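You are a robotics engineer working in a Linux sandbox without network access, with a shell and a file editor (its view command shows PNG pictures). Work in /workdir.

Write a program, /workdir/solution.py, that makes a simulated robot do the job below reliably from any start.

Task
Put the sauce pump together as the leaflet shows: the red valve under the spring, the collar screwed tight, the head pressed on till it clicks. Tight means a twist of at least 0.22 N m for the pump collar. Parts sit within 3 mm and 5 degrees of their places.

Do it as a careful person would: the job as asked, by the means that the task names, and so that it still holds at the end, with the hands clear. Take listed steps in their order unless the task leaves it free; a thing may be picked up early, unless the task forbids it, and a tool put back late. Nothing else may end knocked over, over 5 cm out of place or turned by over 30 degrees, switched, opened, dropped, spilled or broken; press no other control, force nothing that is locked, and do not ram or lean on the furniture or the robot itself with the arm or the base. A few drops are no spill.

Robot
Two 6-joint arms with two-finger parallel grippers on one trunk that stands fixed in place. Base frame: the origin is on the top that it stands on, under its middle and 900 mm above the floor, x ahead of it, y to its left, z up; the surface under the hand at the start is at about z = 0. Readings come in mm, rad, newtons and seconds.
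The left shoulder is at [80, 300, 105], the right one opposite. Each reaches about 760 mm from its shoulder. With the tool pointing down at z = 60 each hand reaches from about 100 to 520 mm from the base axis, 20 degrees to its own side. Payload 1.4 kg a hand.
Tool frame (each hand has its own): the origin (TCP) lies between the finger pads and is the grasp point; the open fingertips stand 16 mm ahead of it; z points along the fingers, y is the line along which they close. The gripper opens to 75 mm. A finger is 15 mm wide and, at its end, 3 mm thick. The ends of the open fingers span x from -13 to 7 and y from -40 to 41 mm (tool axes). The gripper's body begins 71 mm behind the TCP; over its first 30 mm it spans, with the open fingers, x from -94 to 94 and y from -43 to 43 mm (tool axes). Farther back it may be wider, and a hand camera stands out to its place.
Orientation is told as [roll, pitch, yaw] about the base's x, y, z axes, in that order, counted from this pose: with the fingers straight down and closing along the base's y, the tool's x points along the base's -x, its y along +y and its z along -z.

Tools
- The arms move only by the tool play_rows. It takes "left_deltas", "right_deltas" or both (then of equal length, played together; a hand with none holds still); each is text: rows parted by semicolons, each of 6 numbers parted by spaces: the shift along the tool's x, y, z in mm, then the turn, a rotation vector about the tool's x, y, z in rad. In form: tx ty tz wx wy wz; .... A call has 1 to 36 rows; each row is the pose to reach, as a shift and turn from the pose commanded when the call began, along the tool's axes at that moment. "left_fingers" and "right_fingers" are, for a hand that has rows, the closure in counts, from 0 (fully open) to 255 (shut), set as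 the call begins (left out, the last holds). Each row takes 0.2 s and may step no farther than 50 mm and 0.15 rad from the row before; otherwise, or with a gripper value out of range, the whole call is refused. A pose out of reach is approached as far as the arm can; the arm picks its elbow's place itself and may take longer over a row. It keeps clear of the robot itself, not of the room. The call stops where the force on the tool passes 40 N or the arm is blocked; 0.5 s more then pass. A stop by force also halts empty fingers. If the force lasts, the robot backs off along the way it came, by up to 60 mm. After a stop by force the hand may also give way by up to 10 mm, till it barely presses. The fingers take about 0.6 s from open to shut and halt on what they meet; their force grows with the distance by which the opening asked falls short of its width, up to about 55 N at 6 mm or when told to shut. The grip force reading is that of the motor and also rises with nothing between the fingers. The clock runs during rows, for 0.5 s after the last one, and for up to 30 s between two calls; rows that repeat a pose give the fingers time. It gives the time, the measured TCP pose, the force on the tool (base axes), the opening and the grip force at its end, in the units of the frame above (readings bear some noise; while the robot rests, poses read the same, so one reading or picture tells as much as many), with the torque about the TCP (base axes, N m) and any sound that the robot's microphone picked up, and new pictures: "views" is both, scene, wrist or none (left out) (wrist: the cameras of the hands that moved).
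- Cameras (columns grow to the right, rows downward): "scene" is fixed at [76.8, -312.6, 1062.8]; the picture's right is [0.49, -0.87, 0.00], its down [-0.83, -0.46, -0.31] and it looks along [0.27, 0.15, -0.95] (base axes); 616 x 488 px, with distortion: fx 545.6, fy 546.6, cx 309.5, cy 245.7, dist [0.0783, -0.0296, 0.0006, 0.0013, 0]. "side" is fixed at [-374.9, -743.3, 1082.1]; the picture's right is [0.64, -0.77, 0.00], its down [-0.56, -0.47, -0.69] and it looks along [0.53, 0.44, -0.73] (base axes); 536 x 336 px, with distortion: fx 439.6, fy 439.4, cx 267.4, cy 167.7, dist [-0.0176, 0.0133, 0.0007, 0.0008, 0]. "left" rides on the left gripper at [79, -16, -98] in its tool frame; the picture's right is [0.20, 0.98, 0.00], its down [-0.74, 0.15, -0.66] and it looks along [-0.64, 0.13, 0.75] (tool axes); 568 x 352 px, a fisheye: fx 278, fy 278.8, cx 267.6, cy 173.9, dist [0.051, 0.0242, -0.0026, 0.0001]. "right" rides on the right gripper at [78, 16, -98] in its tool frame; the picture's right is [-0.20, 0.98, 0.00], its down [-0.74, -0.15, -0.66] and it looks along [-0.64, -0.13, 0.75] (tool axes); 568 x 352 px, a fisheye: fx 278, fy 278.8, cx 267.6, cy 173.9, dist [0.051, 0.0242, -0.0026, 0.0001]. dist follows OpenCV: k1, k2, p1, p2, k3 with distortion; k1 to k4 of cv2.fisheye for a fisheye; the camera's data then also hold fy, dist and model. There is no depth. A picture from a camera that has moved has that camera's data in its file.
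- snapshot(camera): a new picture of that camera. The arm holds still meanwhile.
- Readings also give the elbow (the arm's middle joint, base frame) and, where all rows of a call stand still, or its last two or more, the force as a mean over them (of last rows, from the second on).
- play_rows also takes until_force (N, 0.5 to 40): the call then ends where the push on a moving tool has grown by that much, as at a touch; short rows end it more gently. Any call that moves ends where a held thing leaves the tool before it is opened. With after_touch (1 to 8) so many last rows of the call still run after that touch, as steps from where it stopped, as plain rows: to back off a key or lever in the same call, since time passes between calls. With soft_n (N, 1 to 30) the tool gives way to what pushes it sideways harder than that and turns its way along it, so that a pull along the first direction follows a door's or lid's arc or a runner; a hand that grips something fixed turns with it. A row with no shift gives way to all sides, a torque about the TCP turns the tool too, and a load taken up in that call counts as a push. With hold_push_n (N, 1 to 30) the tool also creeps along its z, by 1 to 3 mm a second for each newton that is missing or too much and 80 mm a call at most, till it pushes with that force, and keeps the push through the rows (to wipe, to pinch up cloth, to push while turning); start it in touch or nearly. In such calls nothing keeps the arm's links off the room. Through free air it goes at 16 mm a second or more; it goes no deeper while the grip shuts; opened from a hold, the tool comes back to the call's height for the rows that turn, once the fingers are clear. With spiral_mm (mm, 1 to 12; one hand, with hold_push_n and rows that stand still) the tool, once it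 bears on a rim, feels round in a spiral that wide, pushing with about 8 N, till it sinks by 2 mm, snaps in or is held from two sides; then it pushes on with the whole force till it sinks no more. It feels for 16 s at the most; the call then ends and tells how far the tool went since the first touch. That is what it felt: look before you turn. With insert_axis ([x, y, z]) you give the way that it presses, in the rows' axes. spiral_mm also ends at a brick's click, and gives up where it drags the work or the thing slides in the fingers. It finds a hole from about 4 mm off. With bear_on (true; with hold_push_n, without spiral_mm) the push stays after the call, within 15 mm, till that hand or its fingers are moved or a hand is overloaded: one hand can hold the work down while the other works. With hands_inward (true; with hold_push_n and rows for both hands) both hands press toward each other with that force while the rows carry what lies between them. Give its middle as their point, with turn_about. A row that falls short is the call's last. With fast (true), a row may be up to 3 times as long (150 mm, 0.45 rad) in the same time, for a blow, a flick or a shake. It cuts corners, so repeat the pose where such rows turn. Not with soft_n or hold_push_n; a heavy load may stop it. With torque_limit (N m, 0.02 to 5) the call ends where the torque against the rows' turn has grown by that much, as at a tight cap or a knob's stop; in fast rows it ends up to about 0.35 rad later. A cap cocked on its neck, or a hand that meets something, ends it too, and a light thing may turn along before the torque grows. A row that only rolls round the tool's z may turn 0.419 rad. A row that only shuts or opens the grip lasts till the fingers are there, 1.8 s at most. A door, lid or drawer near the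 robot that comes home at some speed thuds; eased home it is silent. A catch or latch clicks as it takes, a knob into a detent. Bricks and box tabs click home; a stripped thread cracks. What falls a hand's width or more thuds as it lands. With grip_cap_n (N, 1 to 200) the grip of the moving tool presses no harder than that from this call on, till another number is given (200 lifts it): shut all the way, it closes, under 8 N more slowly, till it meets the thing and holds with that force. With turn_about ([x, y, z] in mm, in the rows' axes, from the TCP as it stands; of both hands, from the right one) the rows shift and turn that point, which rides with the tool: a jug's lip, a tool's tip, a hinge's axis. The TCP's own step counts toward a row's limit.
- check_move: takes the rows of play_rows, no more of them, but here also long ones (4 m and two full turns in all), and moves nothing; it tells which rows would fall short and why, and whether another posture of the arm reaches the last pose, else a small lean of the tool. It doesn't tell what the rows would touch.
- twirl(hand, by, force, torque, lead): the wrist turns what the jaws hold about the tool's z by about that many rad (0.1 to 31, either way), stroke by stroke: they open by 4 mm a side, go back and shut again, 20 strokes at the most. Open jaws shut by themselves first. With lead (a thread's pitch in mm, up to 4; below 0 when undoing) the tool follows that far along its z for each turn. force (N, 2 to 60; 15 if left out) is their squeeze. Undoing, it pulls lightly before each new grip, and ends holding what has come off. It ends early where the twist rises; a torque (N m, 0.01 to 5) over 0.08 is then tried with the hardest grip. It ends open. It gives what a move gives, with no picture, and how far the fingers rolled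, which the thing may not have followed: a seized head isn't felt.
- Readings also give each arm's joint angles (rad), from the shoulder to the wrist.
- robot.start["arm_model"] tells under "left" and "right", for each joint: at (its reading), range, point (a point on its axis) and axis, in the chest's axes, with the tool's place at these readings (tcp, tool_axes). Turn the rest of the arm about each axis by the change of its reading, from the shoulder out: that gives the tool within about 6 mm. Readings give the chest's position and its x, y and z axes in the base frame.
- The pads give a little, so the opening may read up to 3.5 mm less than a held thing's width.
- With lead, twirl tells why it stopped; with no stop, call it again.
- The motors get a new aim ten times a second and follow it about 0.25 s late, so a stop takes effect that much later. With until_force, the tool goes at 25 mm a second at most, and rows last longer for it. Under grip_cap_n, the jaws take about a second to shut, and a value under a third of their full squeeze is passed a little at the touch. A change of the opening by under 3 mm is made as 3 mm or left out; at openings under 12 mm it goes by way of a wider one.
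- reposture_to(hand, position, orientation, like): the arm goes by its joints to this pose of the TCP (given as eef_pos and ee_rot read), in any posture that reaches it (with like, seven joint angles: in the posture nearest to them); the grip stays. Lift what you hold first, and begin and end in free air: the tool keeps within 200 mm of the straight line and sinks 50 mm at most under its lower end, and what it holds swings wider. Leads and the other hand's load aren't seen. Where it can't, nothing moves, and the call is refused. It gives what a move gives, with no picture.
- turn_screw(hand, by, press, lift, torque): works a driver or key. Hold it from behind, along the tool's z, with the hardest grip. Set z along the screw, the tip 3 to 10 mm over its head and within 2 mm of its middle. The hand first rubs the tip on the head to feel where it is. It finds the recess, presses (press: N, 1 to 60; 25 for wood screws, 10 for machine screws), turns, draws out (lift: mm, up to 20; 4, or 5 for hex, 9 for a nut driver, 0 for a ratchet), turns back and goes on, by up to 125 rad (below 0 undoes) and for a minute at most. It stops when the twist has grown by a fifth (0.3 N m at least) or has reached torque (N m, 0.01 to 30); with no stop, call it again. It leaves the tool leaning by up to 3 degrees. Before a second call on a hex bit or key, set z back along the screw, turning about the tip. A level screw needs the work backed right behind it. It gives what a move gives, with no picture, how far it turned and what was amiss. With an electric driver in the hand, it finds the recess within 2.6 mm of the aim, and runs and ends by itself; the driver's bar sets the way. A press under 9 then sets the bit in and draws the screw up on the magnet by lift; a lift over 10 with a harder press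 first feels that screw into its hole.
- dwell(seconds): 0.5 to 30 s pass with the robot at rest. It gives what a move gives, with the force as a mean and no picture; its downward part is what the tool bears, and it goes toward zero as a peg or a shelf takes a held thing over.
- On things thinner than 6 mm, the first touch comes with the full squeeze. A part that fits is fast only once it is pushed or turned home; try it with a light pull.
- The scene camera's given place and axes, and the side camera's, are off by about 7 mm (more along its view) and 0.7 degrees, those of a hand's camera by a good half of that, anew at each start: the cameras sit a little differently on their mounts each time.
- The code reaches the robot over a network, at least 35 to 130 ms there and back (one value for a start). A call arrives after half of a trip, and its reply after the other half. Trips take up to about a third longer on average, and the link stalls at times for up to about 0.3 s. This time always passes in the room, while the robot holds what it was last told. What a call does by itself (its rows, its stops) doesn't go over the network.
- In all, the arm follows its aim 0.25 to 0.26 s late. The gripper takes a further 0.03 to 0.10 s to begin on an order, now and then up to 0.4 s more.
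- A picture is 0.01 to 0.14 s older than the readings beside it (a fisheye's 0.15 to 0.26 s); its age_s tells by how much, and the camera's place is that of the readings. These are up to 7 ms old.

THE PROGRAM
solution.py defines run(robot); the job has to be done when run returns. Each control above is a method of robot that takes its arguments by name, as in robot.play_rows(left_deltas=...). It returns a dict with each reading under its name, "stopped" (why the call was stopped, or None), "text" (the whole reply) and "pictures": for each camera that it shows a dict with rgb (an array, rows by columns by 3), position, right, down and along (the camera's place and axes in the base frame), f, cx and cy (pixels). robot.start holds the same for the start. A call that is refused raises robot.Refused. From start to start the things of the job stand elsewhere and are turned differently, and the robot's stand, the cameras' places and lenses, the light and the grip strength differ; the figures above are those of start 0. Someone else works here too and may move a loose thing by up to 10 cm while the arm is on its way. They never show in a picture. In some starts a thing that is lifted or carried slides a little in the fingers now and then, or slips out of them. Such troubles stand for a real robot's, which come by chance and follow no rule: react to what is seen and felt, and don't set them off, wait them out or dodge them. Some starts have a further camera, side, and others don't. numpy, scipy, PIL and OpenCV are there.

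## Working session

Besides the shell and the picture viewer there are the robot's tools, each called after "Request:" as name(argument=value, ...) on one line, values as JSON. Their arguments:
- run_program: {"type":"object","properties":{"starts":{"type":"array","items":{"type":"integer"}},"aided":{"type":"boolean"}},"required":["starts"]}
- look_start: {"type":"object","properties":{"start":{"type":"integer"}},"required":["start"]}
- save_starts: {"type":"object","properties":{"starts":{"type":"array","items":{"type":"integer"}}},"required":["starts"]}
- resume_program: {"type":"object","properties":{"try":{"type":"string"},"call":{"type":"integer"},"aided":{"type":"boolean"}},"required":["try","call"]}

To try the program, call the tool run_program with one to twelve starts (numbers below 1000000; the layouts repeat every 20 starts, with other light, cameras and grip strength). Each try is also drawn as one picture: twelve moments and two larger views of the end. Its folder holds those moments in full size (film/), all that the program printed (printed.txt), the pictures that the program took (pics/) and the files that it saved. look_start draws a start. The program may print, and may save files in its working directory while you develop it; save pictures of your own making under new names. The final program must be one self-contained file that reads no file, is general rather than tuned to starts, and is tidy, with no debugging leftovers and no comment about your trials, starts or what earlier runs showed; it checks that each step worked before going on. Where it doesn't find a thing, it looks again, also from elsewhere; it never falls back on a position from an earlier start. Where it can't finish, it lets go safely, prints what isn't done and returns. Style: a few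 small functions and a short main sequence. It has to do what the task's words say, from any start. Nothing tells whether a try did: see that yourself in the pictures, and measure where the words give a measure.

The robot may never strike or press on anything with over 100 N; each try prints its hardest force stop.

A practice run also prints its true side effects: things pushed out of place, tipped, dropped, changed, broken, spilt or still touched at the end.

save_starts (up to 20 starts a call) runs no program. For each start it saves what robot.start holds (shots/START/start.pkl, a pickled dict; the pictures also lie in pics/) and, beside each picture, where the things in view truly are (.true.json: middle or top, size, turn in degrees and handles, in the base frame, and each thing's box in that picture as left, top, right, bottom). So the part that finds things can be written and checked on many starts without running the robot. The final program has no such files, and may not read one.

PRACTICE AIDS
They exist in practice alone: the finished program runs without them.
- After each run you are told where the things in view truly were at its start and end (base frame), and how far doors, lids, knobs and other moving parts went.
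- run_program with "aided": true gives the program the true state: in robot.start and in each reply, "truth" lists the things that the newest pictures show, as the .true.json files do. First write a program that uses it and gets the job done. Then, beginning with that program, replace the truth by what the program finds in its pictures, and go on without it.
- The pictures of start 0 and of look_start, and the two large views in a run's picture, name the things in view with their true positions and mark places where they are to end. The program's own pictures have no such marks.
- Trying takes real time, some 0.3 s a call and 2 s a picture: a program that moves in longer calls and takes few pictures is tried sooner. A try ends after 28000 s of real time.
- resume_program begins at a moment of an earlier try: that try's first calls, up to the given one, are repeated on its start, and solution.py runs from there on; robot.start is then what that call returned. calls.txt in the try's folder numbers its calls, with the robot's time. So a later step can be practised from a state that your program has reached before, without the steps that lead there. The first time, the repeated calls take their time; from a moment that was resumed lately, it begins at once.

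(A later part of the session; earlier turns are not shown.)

```bash
cd /workdir && cat src/a_core.py src/b_shapes.py
```

```text
"""Puts the sauce pump together: lid, barrel, valve, spring, plunger, collar, two rings and the head.

Lengths are in mm and angles in rad. A pose is a 4x4 matrix in the base frame; most helpers also take stacks of them.
"""
import itertools
from contextlib import suppress
from dataclasses import dataclass, replace
from functools import cache, cached_property, lru_cache

import cv2
import numpy as np
from numpy.linalg import inv, norm
from scipy.spatial import ConvexHull
from scipy.spatial.transform import Rotation

X, Y, Z = np.eye(3)
DEG = np.pi / 180


class Trouble(Exception):
    """A step did not work out."""


class NoWay(Trouble):
    """There is no free way to a place."""


SETBACKS = Trouble, ValueError, IndexError  # the latter two come of pictures or poses that nothing can be made of


# ---------------------------------------------------------------- geometry

def shift(vector):
    vector = np.asarray(vector, float)
    pose = np.tile(np.eye(4), vector.shape[:-1] + (1, 1))
    pose[..., :3, 3] = vector
    return pose


def turn(axis, angle):
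    vector = np.asarray(angle, float)[..., None] * axis
    pose = shift(0 * vector)
    pose[..., :3, :3] = Rotation.from_rotvec(vector.reshape(-1, 3)).as_matrix().reshape(vector.shape + (3,))
    return pose


def from_row(row):
    """The pose for a shift and a rotation vector."""
    return shift(row[..., :3]) @ turn(row[..., 3:], 1.0)


def to_row(pose):
    return np.concatenate([pose[..., :3, 3], Rotation.from_matrix(pose[..., :3, :3]).as_rotvec()], -1)


def place(pose):
    return pose[..., :3, 3]


def yaw(pose):
    return np.arctan2(pose[..., 1, 0], pose[..., 0, 0])


def tilt(pose):
    return np.arccos(np.clip(pose[..., 2, 2], -1, 1))


def apply(pose, points):
    return points @ np.swapaxes(pose[..., :3, :3], -1, -2) + pose[..., None, :3, 3]


def unit(vector):
    return vector / np.maximum(norm(vector, axis=-1, keepdims=True), 1e-9)


def ramp(value, low, high):
    return np.clip((value - low) / (high - low), 0, 1)


def wrap(angle, period=2 * np.pi):
    return (angle + period / 2) % period - period / 2


def grid(*values):
    return [mesh.ravel() for mesh in np.meshgrid(*values, indexing="ij")]


def robust_step(residuals, x, rounds=8):
    """Improves x, whose prior is the unit normal, by one linearisation; residuals well over 0.5 count as outliers."""
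    here = residuals(x)
    slopes = np.transpose([(residuals(x + 1e-3 * axis) - here) / 1e-3 for axis in np.eye(len(x))])
    step = 0 * x
    for _ in range(rounds):
        weighted = slopes.T * (1 / (1 + ((here + slopes @ step) / 0.5) ** 2))
        step = -np.linalg.solve(weighted @ slopes + np.eye(len(x)), weighted @ here + x)
    return x + step


def tool_pose(position, heading, lean, roll=0.0):
    """The fingers point down, swung by lean towards the compass direction heading."""
    return shift(position) @ turn(Z, heading) @ turn(Y, np.pi - lean) @ turn(Z, roll)


# ---------------------------------------------------------------- kinematics

SIDES = {"left": 1, "right": -1}
LOWEST = np.array([-2.58, -1.535, 0.6, -1.535, 0.035, -2.059])  # a straighter elbow is too unsteady
HIGHEST = np.array([2.58, 2.059, 3.054, 1.535, 3.106, 2.059])
BACKLASH = np.array([0.04, 0.03, 0, 0.1, 0.18, 0.18]) * DEG  # how far a joint trails its reading
STICTION = np.array([0.08, 0.2, 0.12, 0.56, 0.53, 0.55]) * DEG  # how far the reading trails the command
COMPLIANCE = np.array([0.2, 0.18, 0.14, 2.1, 2.1, 2.1]) * DEG / 1000  # how far a joint yields to each N mm
RUN_UP = np.array([0.35, 0.5, 0.7, 0, 0, 0]) * DEG  # a swing that gets the big joints sliding
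UPPER_ARM, FOREARM, WRIST, HAND = np.array([[0, 0, 264], [-60, 0, 245], [0, 0, 73.7], [44, 0, 166.5]])
PINCH = np.array([-1.0, 0, 8])  # the point of the pads that is laid on a part's axis
FINGERTIP = np.array([0, 0, 14.5])
BULGES = np.array([(x, y, z) for x, half, zs in ((-99, 47, (-101, -52)), (98, 36, (-122, -80))) for y in (-half, 0, half) for z in zs])


def links(side, joints):
    """Frames of shoulder, elbow, forearm's end, wrist and tool; side is 1 for the left arm and -1 for the right."""
    q = np.moveaxis(joints, -1, 0)
    shoulder = shift([60, 300 * side, 105]) @ turn(Z, -side * q[0]) @ shift(20 * X) @ turn(Y, q[1])
    elbow = shoulder @ shift(UPPER_ARM) @ turn(Y, q[2])
    forearm = elbow @ shift(FOREARM) @ turn(Y, q[3])
    wrist = forearm @ shift(WRIST) @ turn(X, side * (np.pi / 2 - q[4]))
    return shoulder, elbow, forearm, wrist, wrist @ turn(Z, -side * q[5]) @ shift(HAND)


def solve_joints(side, tool):
    """Inverse kinematics; NaN where the arm is too short."""
    wrist = place(tool @ shift(-HAND)) - [60, 300 * side, 105]
    heading = np.arctan2(wrist[..., 1], wrist[..., 0])
    axes = turn(Z, -heading) @ tool
    pitch = np.arctan2(axes[..., 0, 2], axes[..., 2, 2]) % (2 * np.pi)
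    out = norm(wrist[..., :2], axis=-1) - 20 - WRIST[2] * np.sin(pitch)
    up = wrist[..., 2] - WRIST[2] * np.cos(pitch)
    a, b, crank = norm(UPPER_ARM), norm(FOREARM), np.arctan2(FOREARM[0], FOREARM[2])
    cosine = (out ** 2 + up ** 2 - a * a - b * b) / (2 * a * b)
    bend = np.arccos(np.where(abs(cosine) <= 1, cosine, np.nan))
    shoulder = np.arctan2(out, up) - np.arctan2(b * np.sin(bend), a + b * cosine)
    return np.stack([-side * heading, shoulder, bend - crank, pitch - shoulder - bend + crank,
                     np.pi / 2 + side * np.arcsin(np.clip(axes[..., 1, 2], -1, 1)),
                     -side * np.arctan2(axes[..., 1, 0], axes[..., 1, 1])], -1)


# ---------------------------------------------------------------- cameras

def camera_pose(picture):
    pose = shift(picture["position"])
    pose[:3, :3] = Rotation.from_matrix(np.transpose([picture[key] for key in ("right", "down", "along")])).as_matrix()
    return pose


@dataclass(eq=False)
class View:
    """A picture with its camera's pose and with the joints, tool poses and openings of both arms at that moment."""
    camera: str
    picture: dict
    pose: np.ndarray
    joints: dict
    hands: dict
    balance: np.ndarray  # the gains that take the camera's colour cast away

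    def project(self, points, pose=None):
        pose = self.pose if pose is None else pose
        x, y, z = np.moveaxis((points - place(pose)) @ pose[:3, :3], -1, 0)
        lens = self.picture
        if lens["model"] == "fisheye":
            radius = np.hypot(x, y) + 1e-9
            angle = np.minimum(np.arctan2(radius, z), 1.6)
            scale = angle * np.polyval([*lens["dist"][3::-1], 1], angle ** 2) / radius
            u, v = x * scale, y * scale
        else:
            k1, k2, p1, p2, k3 = lens["dist"]
            x, y = x / np.maximum(z, 1), y / np.maximum(z, 1)
            square = np.minimum(x * x + y * y, 1.5)
            scale = np.polyval([k3, k2, k1, 1], square)
            u = x * scale + 2 * p1 * x * y + p2 * (square + 2 * x * x)
            v = y * scale + 2 * p2 * x * y + p1 * (square + 2 * y * y)
        return np.stack([lens["f"] * u + lens["cx"], lens["fy"] * v + lens["cy"]], -1)

    def move_to(self, pose):
        """Takes the hand's camera, and that hand with it, to lie elsewhere."""
        tool, opening = self.hands[self.camera]
        self.pose, self.hands[self.camera] = pose, (pose @ inv(self.pose) @ tool, opening)

    def rays(self, pixels):
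        """Unit directions in the camera's frame."""
        lens = self.picture
        matrix = np.array([[lens["f"], 0, lens["cx"]], [0, lens["fy"], lens["cy"]], [0, 0, 1]])
        undistort = cv2.fisheye.undistortPoints if lens["model"] == "fisheye" else cv2.undistortPoints
        flat = undistort(np.array(pixels, float).reshape(-1, 1, 2), matrix, np.array(lens["dist"], float))[:, 0]
        return unit(np.c_[flat, np.ones(len(flat))])


def sample(image, pixels):
    """Interpolated values; NaN outside the picture."""
    flat = np.ascontiguousarray(pixels, np.float32).reshape(-1, 2)
    rows = np.resize(flat, (len(flat) // 512 + 1, 512, 2))
    values = cv2.remap(image, rows, None, cv2.INTER_LINEAR, borderValue=[np.nan] * 4)
    return values.reshape(-1, *image.shape[2:])[:len(flat)].reshape(pixels.shape[:-1] + image.shape[2:])


def pixels_across(view, points, outwards, along, pose=None):
    """Pixels of edge points, and the edge's unit normals in the picture on the side that outwards points to."""
    pixels, out, ahead = (view.project(points + 0.2 * step, pose) for step in (0, outwards, along))
    normals = unit(ahead - pixels)[..., ::-1] * [1, -1]
    return pixels, normals * np.where(((out - pixels) * normals).sum(-1, keepdims=True) < 0, -1, 1)


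def strongest_step(strength, offsets, spread):
    """For each row of edge strengths: the offset of the best peak near zero, and that peak's height."""
    strength = np.nan_to_num(strength)
    before, here, after = strength[:, :-2], strength[:, 1:-1], strength[:, 2:]
    peaks = np.where((here >= before) & (here > after) & (before != 0) & (after != 0), np.maximum(here, 0), 0)
    best = np.arange(len(peaks)), (np.sqrt(peaks) * np.exp(-0.5 * (offsets[1:-1] / spread) ** 2)).argmax(1)
    bulge = np.minimum(before[best] - 2 * here[best] + after[best], -1e-9)
    fraction = np.clip(0.5 * (before[best] - after[best]) / bulge, -0.5, 0.5)
    return offsets[1:-1][best[1]] + fraction * (offsets[1] - offsets[0]), peaks[best]


# ---------------------------------------------------------------- arms

class ArmModel:
    """How an arm and its camera truly lie at given readings.

    The error holds 6 joint offsets, 6 numbers for the camera's mount, the shoulder's sag and a shift of the base."""

    def __init__(self, side, mount, error):
        self.side, self.mount, self.error = side, mount @ from_row(error[6:12]), error
        home = solve_joints(side, tool_pose([400, 297 * side, 130], 0, 0))
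        wrong, right = place(links(side, np.array([home + self.offsets(home), home]))[-1])
        self.base = shift(error[13:] + right - wrong)

    def offsets(self, joints):
        return self.error[:6] + (self.error[12] + 0.002) * (np.sin(joints[..., 1:2]) - 0.3) * np.eye(6)[1]

    def links(self, joints):
        return [self.base @ link for link in links(self.side, joints + self.offsets(joints))]

    def tool(self, joints):
        return self.links(joints)[-1]

    def solve(self, tool):
        joints = solve_joints(self.side, inv(self.base) @ tool)
        return joints - self.offsets(joints - self.error[:6])


def room(joints, wide=70):
    """How far these joints are from the nearest limit. The wrist also has to stay ahead of the shoulder's upright axis,
    and the hand's bulges that wide of the upper arm's."""
    shoulder, *_, tool = links(1, np.nan_to_num(joints))
    bulges = apply(inv(shoulder) @ tool, BULGES)
    apart = norm(bulges - np.clip(bulges, 0, UPPER_ARM), axis=-1).min(-1)
    pitches = np.cumsum(joints[..., 1:4], -1)
    ahead = np.sin(pitches) @ [UPPER_ARM[2], FOREARM[2], WRIST[2]] + FOREARM[0] * np.cos(pitches[..., 1])
    limits = np.minimum(joints - LOWEST, HIGHEST - joints).min(-1)
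    return np.nan_to_num(np.min([limits, (ahead - 25) / 200, (apart - wide) / 200], axis=0), nan=-9)


class Arm:
    """One arm: its readings, and moves to true poses."""

    def __init__(self, rig, name, side):
        self.rig, self.name, self.side = rig, name, side
        self.read_joints = solve_joints(side, self.read_pose())
        self.slack, self.extra = np.zeros((2, 6))  # the backlash taken up, and what commands have on top to beat friction
        self.aim = self.joints()  # where the present command takes the joints if nothing is in the way
        self.drawn_mount = inv(self.read_pose()) @ camera_pose(rig.robot.start["pictures"][name])
        self.model = ArmModel(side, self.drawn_mount, np.zeros(16))
        self.load = self.hold = self.source = None  # the part in the fingers, its pose in the tool's frame, where it was
        self.mishaps = []  # joints at or on the way to which something went wrong

    def reading(self, key):
        return np.array(self.rig.reply[f"{self.name}_{key}"])

    def read_pose(self):
        roll, pitch, heading = self.reading("ee_rot")
        return shift(self.reading("eef_pos")) @ turn(Z, heading) @ turn(Y, pitch) @ turn(X, roll) @ turn(Y, np.pi)

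    def update(self):
        moved = solve_joints(self.side, self.read_pose()) - self.read_joints
        self.slack, self.read_joints = np.clip(self.slack + moved, -BACKLASH, BACKLASH), self.read_joints + moved
        if self.load:
            self.load.pose = self.pose() @ self.hold

    def joints(self):
        return self.read_joints - self.slack

    def pose(self):
        return self.model.tool(self.joints())

    def opening(self):
        return float(self.reading("opening"))

    def rows(self, commands):
        """As text: the rows that lead from the first of these joints through the others."""
        tools = links(self.side, np.array(commands))[-1]
        rows = to_row(inv(tools[0]) @ tools[1:])
        for before, row in itertools.pairwise(rows):
            row[3:] -= 2 * np.pi * unit(row[3:]) * (norm(row[3:] - before[3:]) > np.pi)
        return ";".join(" ".join(f"{value:.4f}" for value in row) for row in rows)

    def play(self, path, opening=None, gain=6, trust=1.0, **options):
        """One call through these joints, allowing for backlash and stiction.

        Trust is how far the readings after it tell where the command lies; in touch they do not."""
        most, commands = BACKLASH + STICTION, [self.aim + self.extra]
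        for before, joints in itertools.pairwise([self.aim, *path]):
            self.extra = np.clip(self.extra + gain * (joints - before), -most, most)
            commands.extend(self.between(commands[-1], joints + self.extra, 1.15))
        if opening is not None:
            options[self.name + "_fingers"] = int(round(255 * (1 - opening / 75)))
        reply = self.rig.call("play_rows", **{self.name + "_deltas": self.rows(commands)}, **options)
        if reply["stopped"]:
            self.extra, trust = self.slack, 1.0
        self.aim = path[-1] + trust * (self.joints() - path[-1])
        if self.load and self.opening() < 4:
            lost, self.load = self.load, None
            raise Trouble(f"the {lost.name} slipped out of the fingers")
        return reply

    def between(self, start, end, stride=1.0):
        """Evenly spaced joints after start, up to end; with a stride of about 1 they can be rows."""
        tools = links(self.side, np.linspace(start, end, 17))[-1]
        moves = to_row(inv(tools[:-1]) @ tools[1:])
        count = 16 * max(norm(moves[:, :3], axis=1).max() / 33, norm(moves[:, 3:], axis=1).max() / 0.095) / stride
        return np.linspace(start, end, int(count) + 2)[1:]

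    def through(self, waypoints):
        """Joints that lead through the waypoints and wait at each, as the arm would else cut the corner."""
        return np.vstack([[*self.between(a, b), b, b] for a, b in itertools.pairwise([self.joints(), *waypoints])])
< truncated lines 333-478 >
...""
        other, path = self.other(arm), arm.through(waypoints)
        path = path[::-len(path) // 28][::-1]
        moves = {arm: [*path] + [path[-1]] * len(then), other: [other.aim] * len(path) + [*then]}
        try:
            reply = self.robot.check_move(**{each.name + "_deltas": each.rows([each.aim, *rows]) for each, rows in moves.items()})
        except self.robot.Refused:
            return False
        return "every row is in reach" in reply["text"]

    def look(self, camera):
        picture = self.robot.snapshot(camera=camera)["pictures"][camera]
        if camera in self.arms:
            pose = self.arms[camera].pose() @ self.arms[camera].model.mount
        else:
            pose = camera_pose(picture) @ from_row(self.scene_error)
        return View(camera, picture, pose, {name: arm.joints() for name, arm in self.arms.items()},
                    {name: (arm.pose(), arm.opening()) for name, arm in self.arms.items()}, self.balance[camera])

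    def other(self, arm):
        return self.arms["right" if arm.name == "left" else "left"]
# ---------------------------------------------------------------- shapes

class Solid:
    """The convex hull of some corners, with points spread along its edges."""

    def __init__(self, corners, colour=None):
        self.corners, self.colour = np.array(corners, float), colour
        self.centre = self.corners.mean(0)
        self.radius = norm(self.corners - self.centre, axis=1).max()
        hull = ConvexHull(self.corners)
        self.planes, normals, samples = np.unique(hull.equations.round(5), axis=0), hull.equations[:, :3], []
        for face, k in zip(*np.nonzero(hull.neighbors > np.arange(len(normals))[:, None])):
            other = hull.neighbors[face, k]
            if normals[face] @ normals[other] < 0.9999:
                a, b = self.corners[np.delete(hull.simplices[face], k)]
                count = int(norm(b - a) / max(3, self.radius / 12)) + 1
                samples += [(a + (i + 0.5) / count * (b - a), (b - a) / count, normals[face], normals[other])
                            for i in range(count)]
        self.points, self.along, *self.faces = np.moveaxis(np.array(samples), 1, 0)

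    @cached_property
    def skin(self):
        """Points spread over the surface."""
        spacing, triangles = np.clip(self.radius / 9, 4, 14), self.corners[ConvexHull(self.corners).simplices]
        shares = np.array([(a, b, 24 - a - b) for a in range(25) for b in range(25 - a)]) / 24
        points = np.vstack([self.corners, *(shares @ triangles)])
        return points[np.unique(np.round(points / spacing), axis=0, return_index=True)[1]]

    def moved(self, pose):
        return Solid(apply(pose, self.corners), self.colour)

    def distance(self, points, within):
        """Negative inside; from outside a lower bound, which is a close one within that distance."""
        distance = norm(points - self.centre, axis=-1) - self.radius
        near = distance < within
        distance[near] = (points[near] @ self.planes[:, :3].T + self.planes[:, 3]).max(-1)
        return distance

    def hides(self, eye, points, depth=1.0):
        """Whether the line from the eye to each point, drawn out by depth, passes through the solid."""
        lines, middle = points - eye, self.centre - eye
        hidden = (lines @ middle) ** 2 > (lines ** 2).sum(-1) * (middle @ middle - self.radius ** 2)
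        if hidden.any():
            slope = lines[hidden] @ self.planes[:, :3].T + 1e-12
            meet = -(eye @ self.planes[:, :3].T + self.planes[:, 3] + 0.05) / slope
            enter, leave = np.where(slope < 0, meet, 0).max(-1), np.where(slope > 0, meet, depth).min(-1)
            hidden[hidden] = np.maximum(enter, 0) < np.minimum(leave, depth)
        return hidden


def slab(width, depth, corner, low, high, colour=None):
    """An upright block with rounded corners."""
    angles = (np.arange(32) + 0.5) * np.pi / 16
    round_ = np.c_[np.cos(angles), np.sin(angles)]
    rim = np.sign(round_) * [width / 2 - corner, depth / 2 - corner] + 1.002 * corner * round_
    return Solid([(*point, z) for point in rim for z in (low, high)], colour)


def disc(width, low, high, colour=None):
    return slab(width, width, width / 2, low, high, colour)


def lathe(colour, *profile):
    """A round solid from pairs of width and height."""
    return Solid(np.vstack([disc(width, z, z + 1).corners[::2] for width, z in profile]), colour)


def hole(width, height):
    return disc(width, height - 0.05, height + 0.05, "hole")


def box(x, y, z, colour=None):
    return Solid(list(itertools.product(x, y, z)), colour)


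@dataclass(eq=False)
class Thing:
    name: str
    solids: list
    pose: np.ndarray = None
    berth: float = 1.0  # how wide a berth it is given, compared with other things

    def outline(self, eye):
        """Where each coloured solid ends as seen from the eye: its colour and, in the thing's frame, the points,
        the outward directions and the steps along the edge."""
        eye = place(inv(self.pose) @ shift(eye))
        for solid in (solid for solid in self.solids if solid.colour):
            facing = [((eye - solid.points) * normals).sum(1) > 0 for normals in solid.faces]
            rim = np.nonzero(facing[0] != facing[1])[0]
            for other in (other for other in self.solids if other is not solid):
                rim = rim[~other.hides(eye, solid.points[rim], 9 if other.colour == solid.colour else 1)]
            yield solid.colour, solid.points[rim], sum(solid.faces)[rim], solid.along[rim]

    def hides(self, eye, points):
        eye, points = place(inv(self.pose) @ shift(eye)), apply(inv(self.pose), points)
        return np.any([solid.hides(eye, points) for solid in self.solids], axis=0)

    def distance(self, points, within=30.0):
        local = apply(inv(self.pose), points)
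        return np.min([solid.distance(local, within) for solid in self.solids], axis=0)

    def at(self, pose):
        return replace(self, pose=pose)


def clearance(movers, obstacles, enough=12.0):
    """The narrowest gap, counted in berths, for each pose in the movers' stacks of poses."""
    gaps = np.full(len(movers[0].pose), enough)
    pieces = [(mover, solid) for mover in movers for solid in mover.solids]
    centres = np.array([place(mover.pose @ shift(solid.centre)) for mover, solid in pieces])
    for obstacle in obstacles:
        for (mover, solid), distance in zip(pieces, obstacle.distance(centres)):
            berth, attached = obstacle.berth * mover.berth, (mover.name, obstacle.name) == ("shoulder", "feet")
            near = np.flatnonzero((distance - solid.radius < gaps * berth) & (gaps > -5) & (not attached))
            for some in (near[begin:begin + 30] for begin in range(0, len(near), 30)):
                gap = obstacle.distance(apply(mover.pose[some], solid.skin), enough * berth).min(-1) / berth
                gaps[some] = np.minimum(gaps[some], gap)
    return gaps


FINGER = np.array([(5.94, 0, 14.53), (5.94, 2.6, 14.53), (-6.11, 0, 14.53), (-6.11, 2.6, 14.53), (-18.63, 0, 0.53),
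                   (-18.63, 4, 0.53), (6.57, 6.93, -12.85), (7.23, 16.75, -38), (7.3, 0, -57), (7.3, 16.75, -57),
                   (-66, 0, -57), (-66, 9, -57)])
FINGERS = [Solid(FINGER), Solid(FINGER * [1, -1, 1])]
PALM = box((-99, 26), (-47, 47), (-101, -52))
BODY = [disc(62, -135, -80).moved(shift(-44 * X)),
        box((-20, 70), (-22, 22), (-112, -88)), box((58, 98), (-36, 36), (-122, -80)),
        box((-80, -8), (-42, 42), (-200, -130))]
LINKS = [box((-48, 48), (-50, 50), (150, 305)), box((-95, -22), (-38, 38), (-30, 245)), box((-38, 38), (-42, 42), (-35, 100))]
SHOULDER = box((-50, 50), (-42, 42), (10, 150))


def hand(tool, opening):
    fingers = [Thing("finger", [finger], tool @ shift(sign * opening / 2 * Y)) for finger, sign in zip(FINGERS, (1, -1))]
    return fingers + [Thing("palm", [PALM], tool), Thing("body", BODY, tool)]


def hands(view):
    """What of the grippers can get in a picture's way."""
    pieces = [(name, piece) for name in SIDES for piece in hand(*view.hands[name])]
    return [piece for name, piece in pieces if (name, piece.name) != (view.camera, "body")]


def limbs(arm, joints, opening):
    """The hand and the arm's links, as things."""
    frames = arm.model.links(joints)
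    return [*hand(frames[-1], opening), *(Thing("link", [link], frame) for link, frame in zip(LINKS, frames)),
            Thing("shoulder", [SHOULDER], frames[0], 0.3)]


BOARD_TOP, BOARD_COLOUR = 12.0, np.array([100, 130, 161])
SOCKETS = [disc(width, 0, height).moved(shift([x, y, BOARD_TOP]))
           for x, y, width, height in ((75, -125, 30, 8), (75, 125, 38, 16), (75, -200, 10, 14))]
BOARD = [slab(260, 620, 14, 0, BOARD_TOP, "blue"), *SOCKETS]
PLUNGER_SOCKET = np.array([75, -125, BOARD_TOP])
BEHIND = [Solid([(x, y, z) for x, z in ((190, 0), (360, 270), (420, 270), (420, 0)) for y in (0, 490)]),  # the leaflet
          box((175, 260), (-150, -45), (0, 28)), box((224, 400), (-165, -25), (0, 102)),  # the printer
          box((97, 400), (-545, -345), (0, 58)), box((240, 400), (-620, -245), (0, 230)),  # the sealer
          box((15, 130), (325, 550), (0, 105)), box((110, 400), (440, 800), (0, 330))]  # jars and the grinder


def fixtures(board):
    """What stands fast: the top, the board with its sockets, the robot's feet, and room for what is behind the board."""
    feet = [disc(width, 0, height).moved(shift([x, y, 0]))
            for x, y, width, height in ((0, 0, 110, 600), (60, 300, 110, 150), (60, -300, 110, 150))]
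    return [Thing("top", [box((-300, 900), (-900, 900), (-50, -1.5))], np.eye(4), 0.3),
            Thing("board", [slab(266, 626, 14, 0, BOARD_TOP - 1)], board.pose, 0.3), Thing("behind", BEHIND, board.pose, 0.7),
            Thing("sockets", SOCKETS, board.pose), Thing("feet", feet, np.eye(4))]


@dataclass
class Gate:
    """Where a rim of a part has to pass a rim of one that is in place."""
    target: str
    own: float  # the two rims' heights in their parts' frames
    other: float
    depth: float  # how far the part is led in
    inside: float  # how far it has to go to be surely past the rim
    force: float = 7.0  # the push that this may take
    feel: tuple = (3.5, 5)  # how widely to feel about for the opening
    catch: float = 0.0  # how far off the middle it may be for a harder push to be of use
    blocked: float = 0.0  # how far the part that went in before may still stick out there
    narrows: float = 0.0  # how much lower the way is narrowest


@dataclass(eq=False)
class Part(Thing):
    """A part of the pump; its frame lies in the middle of its underside. Heights on the pump count from the
    crock's underside, and the crock's label and the head's spout point along x."""
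    grips: tuple = ()  # where it can be held: height and width, best first
    turns: int = 24  # in how many positions about its axis it is the same
    gates: tuple = ()  # the narrow places that it has to pass
    mouth: float = 0.0  # its height when just clear of the pump
    free: float = 0.0  # the height from which it can be let go
    seat: float = 0.0  # its height when home
    spare: float = 2.0  # how much higher it may be left
    sway: float = 1.5  # by about how many degrees it can lean there
    lean: float = 4.0  # by how many degrees it may be left leaning
    force: float = 8.0  # the hardest push that it is given
    reversible: bool = False
    peg: bool = False  # it goes into a hole that the fingers cannot follow it into

    @property
    def middle(self):
        return self.solids[0].centre * Z

    @property
    def length(self):
        return max(solid.corners[:, 2].max() for solid in self.solids)


NECK_TOP, BARREL_TOP = 120.0, 130.0
SUNK = ("valve", "spring")  # these are only set into the barrel; the plunger takes them home


@cache
def joined(first, *others):
    """The solids of these parts as they sit on the pump, in the first one's frame."""
    return first.solids + [solid.moved(shift((part.seat - first.seat) * Z)) for part in others for solid in part.solids]


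def pump_parts():
    """The parts in the leaflet's order."""
    spout = disc(7.3, 15, 59, "brown").moved(shift(15.3 * Z) @ turn(Y, 90 * DEG))
    nozzle = disc(7, 0, 9, "brown").moved(shift([58, 0, 15.3]) @ turn(Y, 142 * DEG))
    ring = dict(solids=[disc(24, 0, 12, "yellow"), hole(13, 0), hole(13, 12)], grips=((11, 24), (13, 24), (6, 24)),
                gates=(Gate("plunger", 0, 95, 20, 15, narrows=10),), mouth=197, free=178, spare=3, lean=6, reversible=True)
    parts = [
        Part("crock", [slab(110, 110, 8, 1, 99, "cream"), slab(111.5, 111.5, 8, 0, 100, "pale"),
                       slab(100, 100, 6, 100, 100.1, "hole")], turns=1),
        Part("lid", [slab(114, 114, 10, 9, 11, "white"), slab(113, 113, 10, 6, 9), slab(98, 98, 8, 0, 6),
                     disc(35.5, 11, 26, "steel"), hole(28, 26.5)],
             grips=((23, 36), (25, 36)), turns=4, gates=(Gate("crock", 0, 100, 6, 3),),
             mouth=100, free=94, seat=94, spare=3.3, lean=1.9),
        Part("barrel", [lathe("white", (24, 0), (28, 2), (28, 86)), disc(35, 86, 96, "white"), hole(22.4, 96)],
             grips=((95, 35), (68, 28), (50, 28), (32, 28), (14, 28)), gates=(Gate("lid", 0, 26, 14, 3, 9, (2.5,), 2.2),),
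             mouth=120, free=103, seat=34, sway=0.4, force=24, peg=True),
        Part("valve", [lathe("red", (17, 0), (20.5, 1.7), (20.5, 14.3), (17, 16))], grips=((17, 21), (15, 21), (8, 21)),
             gates=(Gate("barrel", 0, 96, 7, 1.5, 13, (), 2.2),),
             mouth=130, free=126, seat=40, spare=90, force=16, reversible=True, peg=True),
        Part("spring", [disc(20, 0, 46, "coil")], grips=((42, 20), (25, 20)),
             gates=(Gate("barrel", 0, 96, 10, 5.5, 15, (), 1.3, 11),),
             mouth=130, free=100, seat=56, spare=48, force=29, reversible=True, peg=True),
        Part("plunger", [disc(20.5, 0, 17.5, "black"), disc(22, 7, 11.7, "white"),
                         disc(12, 17.5, 85, "steel"), lathe("steel", (7.7, 85), (7.7, 93), (5, 95))],
             grips=((58, 12), (72, 12)), gates=(Gate("barrel", 0, 96, 10, 5, 25, (), 1.3, 14),),
             mouth=130, free=104, seat=102, spare=4, sway=5, lean=12, force=33, peg=True),
        Part("collar", [disc(46, 0, 26, "black"), hole(12.8, 26), hole(36, 0)], grips=((17, 46), (21, 46), (13, 46)),
             gates=(Gate("plunger", 22, 95, 20, 15, narrows=10), Gate("barrel", 0, 96, 8, 4)),
             mouth=197, free=121, seat=108),
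        Part("first ring", **ring, seat=134),
        Part("second ring", **ring, seat=146),
        Part("head", [lathe("brown", (33, 0), (34, 0.5), (34, 19.9), (30, 23.3)), spout, nozzle], grips=((14, 34), (18, 34)),
             turns=1, gates=(Gate("plunger", 0, 95, 9, 4, 15, (2.5, 4), 2.2),),
             mouth=197, free=188, seat=188, spare=3, sway=7, lean=3, force=28)]
    return {part.name: part for part in parts}
```

```bash
cd /workdir && sed -n 330,482p src/a_core.py
```

```text
    def through(self, waypoints):
        """Joints that lead through the waypoints and wait at each, as the arm would else cut the corner."""
        return np.vstack([[*self.between(a, b), b, b] for a, b in itertools.pairwise([self.joints(), *waypoints])])

    def swing(self, *waypoints, **options):
        path = self.through(waypoints)
        for rows in np.array_split(path, len(path) // 25 + 1):
            stopped = self.play(rows, **options)["stopped"]
            if stopped or norm(self.at(PINCH) - self.at(PINCH, rows[-1])) > 30:
                raise Trouble(f"the {self.name} arm was stopped on its way")

    def line(self, goal, step=15.0):
        """Joints along the straight way to a tool pose."""
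        start = self.pose()
        move = to_row(inv(start) @ goal)
        count = min(26, int(max(norm(move[:3]) / step, norm(move[3:]) / 0.08)) + 1)
        path = self.model.solve(start @ from_row(np.linspace(0, 1, count + 1)[1:, None] * move))
        if np.isnan(path).any():
            raise Trouble(f"a place is out of the {self.name} arm's reach")
        return path

    def slide(self, goal, step=15.0, **options):
        path = self.line(goal, step)
        return self.play([*path, path[-1], path[-1]], **options)

    def at(self, point, joints=None):
        """Where a point of the tool's frame is, or would be at these joints."""
        return place(self.model.tool(self.joints() if joints is None else joints) @ shift(point))

    def slopes(self, point):
        """How it moves with each joint."""
        return (self.at(point, self.joints() + 1e-4 * np.eye(6)) - self.at(point)) / 1e-4

    def reach(self, point, targets):
        """Joints that take it to these near places by shoulder and elbow alone; the wrist would stick."""
        joints, steps = np.tile(self.aim, (len(targets), 1)), inv(self.slopes(point)[:3])
        for _ in range(3):
            joints[:, :3] += (targets - self.at(point, joints)) @ steps
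        return joints

    def settle(self, goal, point, step=15.0):
        """Goes straight to a tool pose, and corrects until this point of the tool's frame is in its place or something
        is in the way. Returns how far off it stays."""
        target = place(goal @ shift(point))
        self.slide(goal, step)
        for within in (1.0, 1.2, 1.5):
            if norm((target - self.at(point)) * [1, 1, 0.6]) > within and norm(self.reading("ft_force")) < 11:
                self.play(self.reach(point, [target] * 2), gain=2, soft_n=30)
        if norm(target - self.at(point)) > 4 and norm(self.reading("ft_force")) < 11:
            self.slide(goal, step)
        return norm(target - self.at(point))

    def arrive(self, point, target, onward=0.0):
        """Brings the point down to a place, and that much onward. The joints always come from the same side, so that
        their friction always leaves them equally far behind."""
        above, *path = self.reach(point, target - np.outer([-6, *np.arange(0, onward, 2), onward], self.rig.up))
        run_up = np.copysign(np.maximum(abs(path[0] - above), RUN_UP), path[0] - above + 1e-4)
        self.play([*(path[0] - np.outer([1, 0.65, 0.35, 0.12], run_up)), *path, path[-1]], trust=0.7 * (not onward), soft_n=30)
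        self.slack[:3] = np.copysign(BACKLASH, run_up)[:3]

    def wiggle(self, point, radius, force=0.0):
        """Goes round in a widening spiral, bearing down more as it goes, and comes back to its middle."""
        share = np.linspace(0, 1, 35)[1:]
        radii, angles = radius * np.minimum(0.3 + 0.9 * share, 5 - 5 * share), 11 * np.pi * share
        across = np.cross(self.rig.up, np.c_[radii * np.cos(angles), radii * np.sin(angles), 0 * share])
        path = self.reach(point, self.at(point) + across - np.outer(2.5 * share - 1, self.rig.up))
        wound = np.outer(force * np.minimum(3 * share, 1), COMPLIANCE * (self.slopes(point) @ self.rig.up))
        self.play(path - wound, trust=0, soft_n=30)
        if force:
            self.ease_off()

    def push(self):
        return self.reading("ft_force") @ self.rig.up

    def lower(self, goal, point, force, stray=np.inf):
        """Goes straight down to a tool pose or a snap, pushing with about that force at the most, and then eases off.

        The soft joints are wound up just as an upright force bends them, and the point is steered back if it drifts aside
        all the same; it gives up where that is by more than stray. Returns how far it stays above its goal."""
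        def height(joints=None):
            return (self.at(point, joints) - place(goal @ shift(point))) @ up

        def line(level):
            return self.model.solve(shift(level * up + steer + flex) @ goal)

        up, steer, flex, options = self.rig.up, 0 * Z, 0 * Z, {"soft_n": 30} if force <= 15 else {}
        inward = unit((place(self.model.links(self.aim)[0]) - place(goal)) * [1, 1, 0])
        top, now = height(self.aim), height()
        astray, lag, sliding, snaps = self.aim - line(top), now - top, False, self.rig.snaps
        for call in range(60):
            rises = self.slopes(point) @ up
            bend, give, spare = -COMPLIANCE * rises, COMPLIANCE @ rises ** 2, force - self.push()
            load = min(max(self.push() - 3, 0), max(lag - 1.5, 0) / give * 2)
            flex = (0.065 * load + 1.6 * ramp(load, 13, 22)) * inward  # the readings move this far as the links bend
            drift = self.at(point) - place(goal @ shift(point)) - now * up - flex
            stuck = lag > 2.5 and (spare < 0 or lag > 3 + 1.3 * force * give)
            if now + 0.3 * load < 0.5 or stuck or load > 4 and norm(drift) > stray or self.rig.snaps > snaps:
                break
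            steer = np.clip(0.85 * steer - 0.7 * max(norm(drift) - 2, 0) * unit(drift) * (lag > 2.5 and call > 0), -8, 8)
            if sliding or lag < 2.5:
                stride, wind = np.clip(min(now / 2 - 4, spare / 2.5 + 3), 2, 6), 0
            else:
                stride, wind = 0, np.clip(0.6 * give * (spare + 2), 1.5, 6)
            level, wound = now - np.clip(lag, 0, 2) - stride, max(lag - 2, 0) + wind
            aim = line(level) + astray * np.clip(1 - (top - level) / 15, 0, 1) + wound * bend / give
            self.play([aim] * 2, gain=0 if call else 6, trust=0, **options)
            sliding, now = now - height() > 0.65 * (stride + wind), height()
            lag = now - level + wound
        if lag > 2.5 or load > 4:
            self.ease_off()
        return height()

    def ease_off(self):
        """Takes the push off what the tool bears on; the readings rise as the arm's links straighten."""
        before, wound = self.at(PINCH), (self.at(PINCH) - self.at(PINCH, self.aim)) @ self.rig.up
        self.play([self.joints()] * 2, gain=0, trust=0)
        for _ in range(2):
            risen, before = (self.at(PINCH) - before) @ self.rig.up, self.at(PINCH)
            if 1.5 < risen < 0.75 * wound:
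                self.play([self.joints()] * 2, gain=0, trust=0)
            wound = risen
        if wound > 5:
            self.aim = self.joints()

    def grip(self, opening, **options):
        return self.play([self.aim] * 4, opening, **options)


class Rig:
    """The robot with its newest readings."""

    def __init__(self, robot):
        self.robot, self.reply, self.snaps = robot, robot.start, 0
        self.up = Z  # the direction against which parts are pushed in
        self.arms = {name: Arm(self, name, side) for name, side in SIDES.items()}
        self.scene_error, self.balance = np.zeros(6), {camera: np.ones(3) for camera in ("scene", *SIDES)}

    def call(self, control, **options):
        try:
            self.reply = getattr(self.robot, control)(**options)
        except self.robot.Refused as refusal:
            raise Trouble(f"{control} was refused: {refusal}") from refusal
        self.snaps += "snap" in str(self.reply.get("heard"))
        for arm in self.arms.values():
            arm.update()
        return self.reply

    def allows(self, arm, waypoints, then=()):
        """Whether the robot, which keeps its arms well apart, would take one along a way and then the other through some joints."""
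        other, path = self.other(arm), arm.through(waypoints)
        path = path[::-len(path) // 28][::-1]
        moves = {arm: [*path] + [path[-1]] * len(then), other: [other.aim] * len(path) + [*then]}
        try:
```

```bash
cd /workdir && cat src/e_plan.py src/h_main.py
```

```text
# ---------------------------------------------------------------- planning

TIGHT = 0.42  # the twist that is given to the collar, in N m
BACK_OFF, LIFT, SPARE = 55.0, 35.0, 15.0  # the way in along the fingers, the way up, and the opening beyond a part's width
HOVER = 5.0  # how high over a rim a part is lined up with it
GRAZING = -100
SPINS = turn(Z, np.arange(0, 360, 15) * DEG)


@dataclass
class Grasps:
    """Ways to hold a part, as arrays over heading and kind: the tool in the part's frame, the width held, and merit."""
    tools: np.ndarray
    widths: np.ndarray
    merits: np.ndarray


@cache
def grasps_of(part, heading=0, more=0):
    """Across the part's axis at each of its grips and at any lean, and by its two ends. Heading and more, in degrees,
    give the grasps in between."""
    kinds = [(height, width, lean + more, 0, rank) for rank, (height, width) in enumerate(part.grips) for lean in range(-145, 146, 10)]
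    kinds += [(part.middle[2], part.length, 90, roll, 4) for roll in (-90, 90) if part.length < 50]
    height, width, lean, roll, rank = np.array(kinds, float).T
    tools = SPINS[:, None] @ tool_pose(height[:, None] * Z, heading * DEG, lean * DEG, roll * DEG) @ shift(-PINCH)
    widths = np.tile(width, (len(SPINS), 1))
    unlike, spout = len(SPINS) // part.turns, abs(tools[..., 0, 1]) * (part.name == "head")  # how near it is to a finger
    gaps = clearance(hand(tools[:unlike].reshape(-1, 4, 4), widths[:unlike].reshape(-1, 1) + 3), [part.at(np.eye(4))], 1.0)
    free = (np.resize(gaps, widths.shape) > 0.7) & (spout < 0.75)
    return Grasps(tools, widths, np.float32(np.where(free, -rank - 3 * spout ** 2, -np.inf)))


def ease(arm, stations, wanted, obstacles):
    """How comfortably the arm takes all stations, each a pair of tool poses and openings; -inf where it cannot,
    far below zero where it might graze something or itself, and lower near its mishaps."""
    joints = np.array([arm.model.solve(tools[wanted]) for tools, _ in stations])
    slack, cramped = room(joints, 36).min(0), room(joints).min(0) < 0.04
    gaps = np.where(slack > 0.04, 10.0, -9)
    for q, (_, openings) in zip(joints, stations):
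        open_ = gaps > -4.5
        if open_.any():
            movers = limbs(arm, q[open_], np.minimum(openings[wanted][open_, None], 75))
            gaps[open_] = np.minimum(gaps[open_], clearance(movers, obstacles, 10.0))
    mishaps = sum(np.exp(-4 * norm(joints - mishap, axis=-1).min(0) ** 2) for mishap in arm.mishaps)
    comfort = np.minimum(slack, 0.3) / 0.1 + gaps / 2 + GRAZING * ((gaps < 3) * (1.3 - gaps / 20) + 0.7 * cramped) - 7 * mishaps ** 2
    scores = np.full(wanted.shape, -np.inf, np.float32)
    scores[wanted] = np.where(gaps > -4.5, comfort, -np.inf)
    return scores


def ease_at_rest(arms, pose, grasps, obstacles):
    """For each arm and grasp: the ease of taking a part up from this pose, or of setting it down there."""
    tools, opening = pose @ grasps.tools, grasps.widths + SPARE
    stations = [(tools @ shift(-back * Z), opening + 75 * (back > 30)) for back in (0, 10, 22, BACK_OFF)]
    stations.append((shift(LIFT * Z) @ tools, grasps.widths))
    lean = np.pi - tilt(tools)
    wanted = np.isfinite(grasps.merits).any(0) & (lean < 50 * DEG + place(tools)[..., 2] / 150)
    return np.array([ease(arm, stations, wanted, obstacles) - abs(lean - 20 * DEG) / (30 * DEG) for arm in arms], np.float32)


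def lowest_hold(part, tools):
    """How far down on the pump the part can be carried, with the tool held like this in the part's frame."""
    fingertips = apply(tools, FINGER[:6])[..., 2].min(-1)
    return np.maximum(part.seat, (part.mouth if part.peg else part.seat) + 1.7 - fingertips)


def arrival(part):
    """The height on the pump to which a part is brought before it is looked at."""
    return part.mouth + 16 + part.gates[0].blocked / 2


def in_reach(arm, *tools):
    return [joints for joints in map(arm.model.solve, tools) if room(joints) > 0]


def way_in(arm, part, pump, tool):
    """Joints that the arm may take as it puts a part on the pump: on arrival, when pushing, and when backed off."""
    high, low = (pump @ shift(height * Z) @ tool for height in (arrival(part), lowest_hold(part, tool)))
    return in_reach(arm, high, shift(-20 * Z) @ low, low @ shift(-BACK_OFF * Z))


def steep(arm, grasps):
    """Whether the hand's camera looks down on the part rather than at its side."""
    return unit(place(grasps.tools @ arm.model.mount - grasps.tools @ shift(PINCH)))[..., 2] > np.cos(38 * DEG)


def ease_at_pump(arms, part, crock, grasps, obstacles):
    """The same for putting it on the pump. It is better if the hand's camera sees what the part goes into, and if
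    the other arm can look along the line on which the fingers close, as a part may swing about that line."""
    height, lean = lowest_hold(part, grasps.tools), np.pi - tilt(grasps.tools)
    low, high = crock @ shift(height[..., None] * Z) @ grasps.tools, crock @ shift(arrival(part) * Z) @ grasps.tools
    opening = grasps.widths + SPARE
    stations = [(low, opening), (high, grasps.widths), (low @ shift(-BACK_OFF * Z), opening)]
    wanted = np.isfinite(grasps.merits) & (height <= part.free) & (lean < 110 * DEG) & (abs(grasps.tools[..., 2, 1]) < 0.5)
    below = place(inv(grasps.tools @ arms[0].model.mount) @ shift(-12 * Z))
    unseen = ramp(abs(np.arctan2(below[..., 1], below[..., 2])), 28 * DEG, 36 * DEG)
    merits = -abs(lean - 20 * DEG) / (20 * DEG) - 3 * steep(arms[0], grasps) - 4 * unseen
    return np.array([ease(arm, stations, wanted, obstacles) + merits
                     + 3 * abs(low[..., :2, 1] @ unit(place(crock)[:2] - [80, -300 * arm.side])) for arm in arms], np.float32)


def spun(eases):
    """The eases for each of the SPINS that the part may be given."""
    return np.array([np.roll(eases, -k, -2) for k in range(len(SPINS))])


def same_poses(part, pose):
    return [pose] + part.reversible * [pose @ shift(2 * part.middle) @ turn(X, np.pi)]


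@dataclass
class Carry:
    """One taking up and setting down: the part as it lies and as it is to lie, and the tool in its frame."""
    score: float
    arm: Arm
    start: np.ndarray
    end: np.ndarray
    tool: np.ndarray
    width: float


def best_carry(arms, grasps, starts, taking, ends, putting):
    """Taking and putting hold the eases at each of the starts and ends."""
    scores = np.array(taking)[:, None] + putting + grasps.merits
    start, end, arm, *grasp = np.unravel_index(scores.argmax(), scores.shape)
    return Carry(scores.max(), arms[arm], starts[start], ends[end], grasps.tools[tuple(grasp)], grasps.widths[tuple(grasp)])


def stops_at(spot, arms, part, board, grasps, obstacles):
    """Ways to leave a part at a spot: upright, tipped so that it falls upright, or on its side.

    For each: its poses over all spins, the ease of putting it so, and of taking it up again."""
    def eases(way):
        pose = resting(part, shift(spot) @ way @ shift(-part.middle), board)
        fits = clearance([part.at(pose @ SPINS)], obstacles) > 1
        return pose @ SPINS, spun(ease_at_rest(arms, pose, grasps, obstacles)) + np.float32(np.where(fits, 0, -np.inf))[:, None, None, None]

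    poses, upright = eases(np.eye(4))
    stops = [(poses, upright + 6, upright)]
    for spin in SPINS[::3]:
        if part.length < 30:
            stops.append((*eases(spin @ turn(Y, 30 * DEG) @ inv(spin)), upright))
        if part.name != "lid":
            poses, lying = eases(spin @ turn(Y, -90 * DEG))
            stops.append((poses, lying - 2, lying))
    return stops


def free_spots(part, board, things):
    """Places on the board with room all round for the part and a hand, the roomiest first."""
    spots = apply(board.pose, np.transpose(grid(np.arange(-80, 81, 20), np.arange(-250, 251, 25), [BOARD_TOP])))
    gaps = np.min([thing.distance(spots + 14 * Z) for thing in things if thing.name not in ("top", "board")], axis=0)
    gaps, chosen = np.minimum(gaps, 90) - norm(spots - place(part.pose), axis=1) / 20, []
    for spot in spots[np.argsort(-gaps)]:
        if all(norm(spot - other) > 90 for other in chosen):
            chosen.append(spot)
    return chosen[:3]


def axis_grasps(arms, crock, leans, heights, opening, obstacles):
    """For each arm and lean: the tool poses all round the pump at the first height, and its ease at all heights."""
    for arm, lean in itertools.product(arms, leans):
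        tools = [crock @ tool_pose(height * Z, np.arange(72) * 5 * DEG, lean * DEG) @ shift(-PINCH) for height in heights]
        stations = [(poses, np.full(72, opening)) for poses in (*tools, tools[0] @ shift(-BACK_OFF * Z))]
        yield arm, tools[0], ease(arm, stations, np.ones(72, bool), obstacles) - lean / 5


def route(arm, goal, obstacles, wide=25):
    """Joints to pass on a free way to the goal: straight, or raised at the shoulder, or by ever wider detours.
    It keeps that wide of things, or half as wide if it must."""
    def gaps(path):
        movers = limbs(arm, path, arm.opening() if arm.load else 75)
        if arm.load:
            movers.append(arm.load.at(arm.model.tool(path) @ arm.hold))
        return clearance(movers, obstacles, 30.0)

    def free(a, b):
        path = arm.between(a, b, 0.4)
        from_ends = norm(place(arm.model.tool(path))[:, None] - place(arm.model.tool(ends)), axis=-1)
        needed = np.minimum((np.minimum(at_ends, 22) - 3 + wide / 200 * from_ends).min(1), wide)
        return room(path).min() > min(0.02, room(ends).min() - 0.01) and (gaps(path) >= needed).all()

    ends, random = np.array([arm.joints(), goal]), np.random.default_rng(0)
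    at_ends, trees = gaps(ends), [[[ends[0]]], [[goal]]]
    if free(*ends):
        return [goal]
    for attempt in range(150):
        own, other = trees[attempt % 2], trees[1 - attempt % 2]
        way = own[random.integers(len(own)) * (attempt > 20)]
        stop = way[-1] - min(0.12 * (attempt // 2 + 1), 0.6) * np.eye(6)[1] if attempt < 10 else \
            way[-1] + random.normal([0, -0.2, 0, 0, 0, 0], 0.3)
        if free(way[-1], stop):
            own.append(way + [stop])
            for rest in sorted(other, key=lambda rest: norm(rest[-1] - stop))[:3]:
                if free(stop, rest[-1]):
                    return (own[-1] + rest[::-1])[::1 - 2 * (attempt % 2)][1:]
    if wide > 20:
        return route(arm, goal, obstacles, wide / 2)
    raise NoWay(f"the {arm.name} arm has no free way")


def lookouts(arm, target, near):
    """Joints from which the arm's camera sees a point just beyond its fingertips or to the picture's side, from that
    near or farther; with whether it is to the side."""
    aside, heading, lean, roll, farther = grid([0, -0.7, 0.75], np.arange(0, 360, 12) * DEG, np.arange(5, 70, 10) * DEG,
                                               np.arange(-100, 101, 50) * DEG, [0, 30, 60, 100, 150])
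    seen = apply(arm.model.mount, (near + farther[:, None]) * unit(np.outer(aside, X) + [0, -0.24, 1]))
    joints = arm.model.solve(tool_pose(target, heading, lean, roll) @ shift(-seen))
    possible = room(joints) > 0.08
    return joints[possible], aside[possible] != 0
# ---------------------------------------------------------------- the job

def stand_clear(bench):
    """Lets go of whatever is held and takes the hands away, as far as that can be done."""
    for step in (lambda: free_hands(bench), *(lambda arm=arm: bench.park(arm) for arm in bench.arms)):
        try:
            step()
        except SETBACKS as trouble:
            print(f"The hands may not be clear, as {trouble}.")


def run(robot):
    cv2.setNumThreads(0)
    bench = Bench(robot)
    steps = list(bench.parts.values())[1:]
    try:
        bench.survey()
        for part in steps:
            mount(bench, part)
        print("The pump is together.")
    except SETBACKS as trouble:
        print(f"Stopping, as {trouble}. Not done: {', '.join(part.name for part in steps if part not in bench.fitted)}.")
    stand_clear(bench)
```

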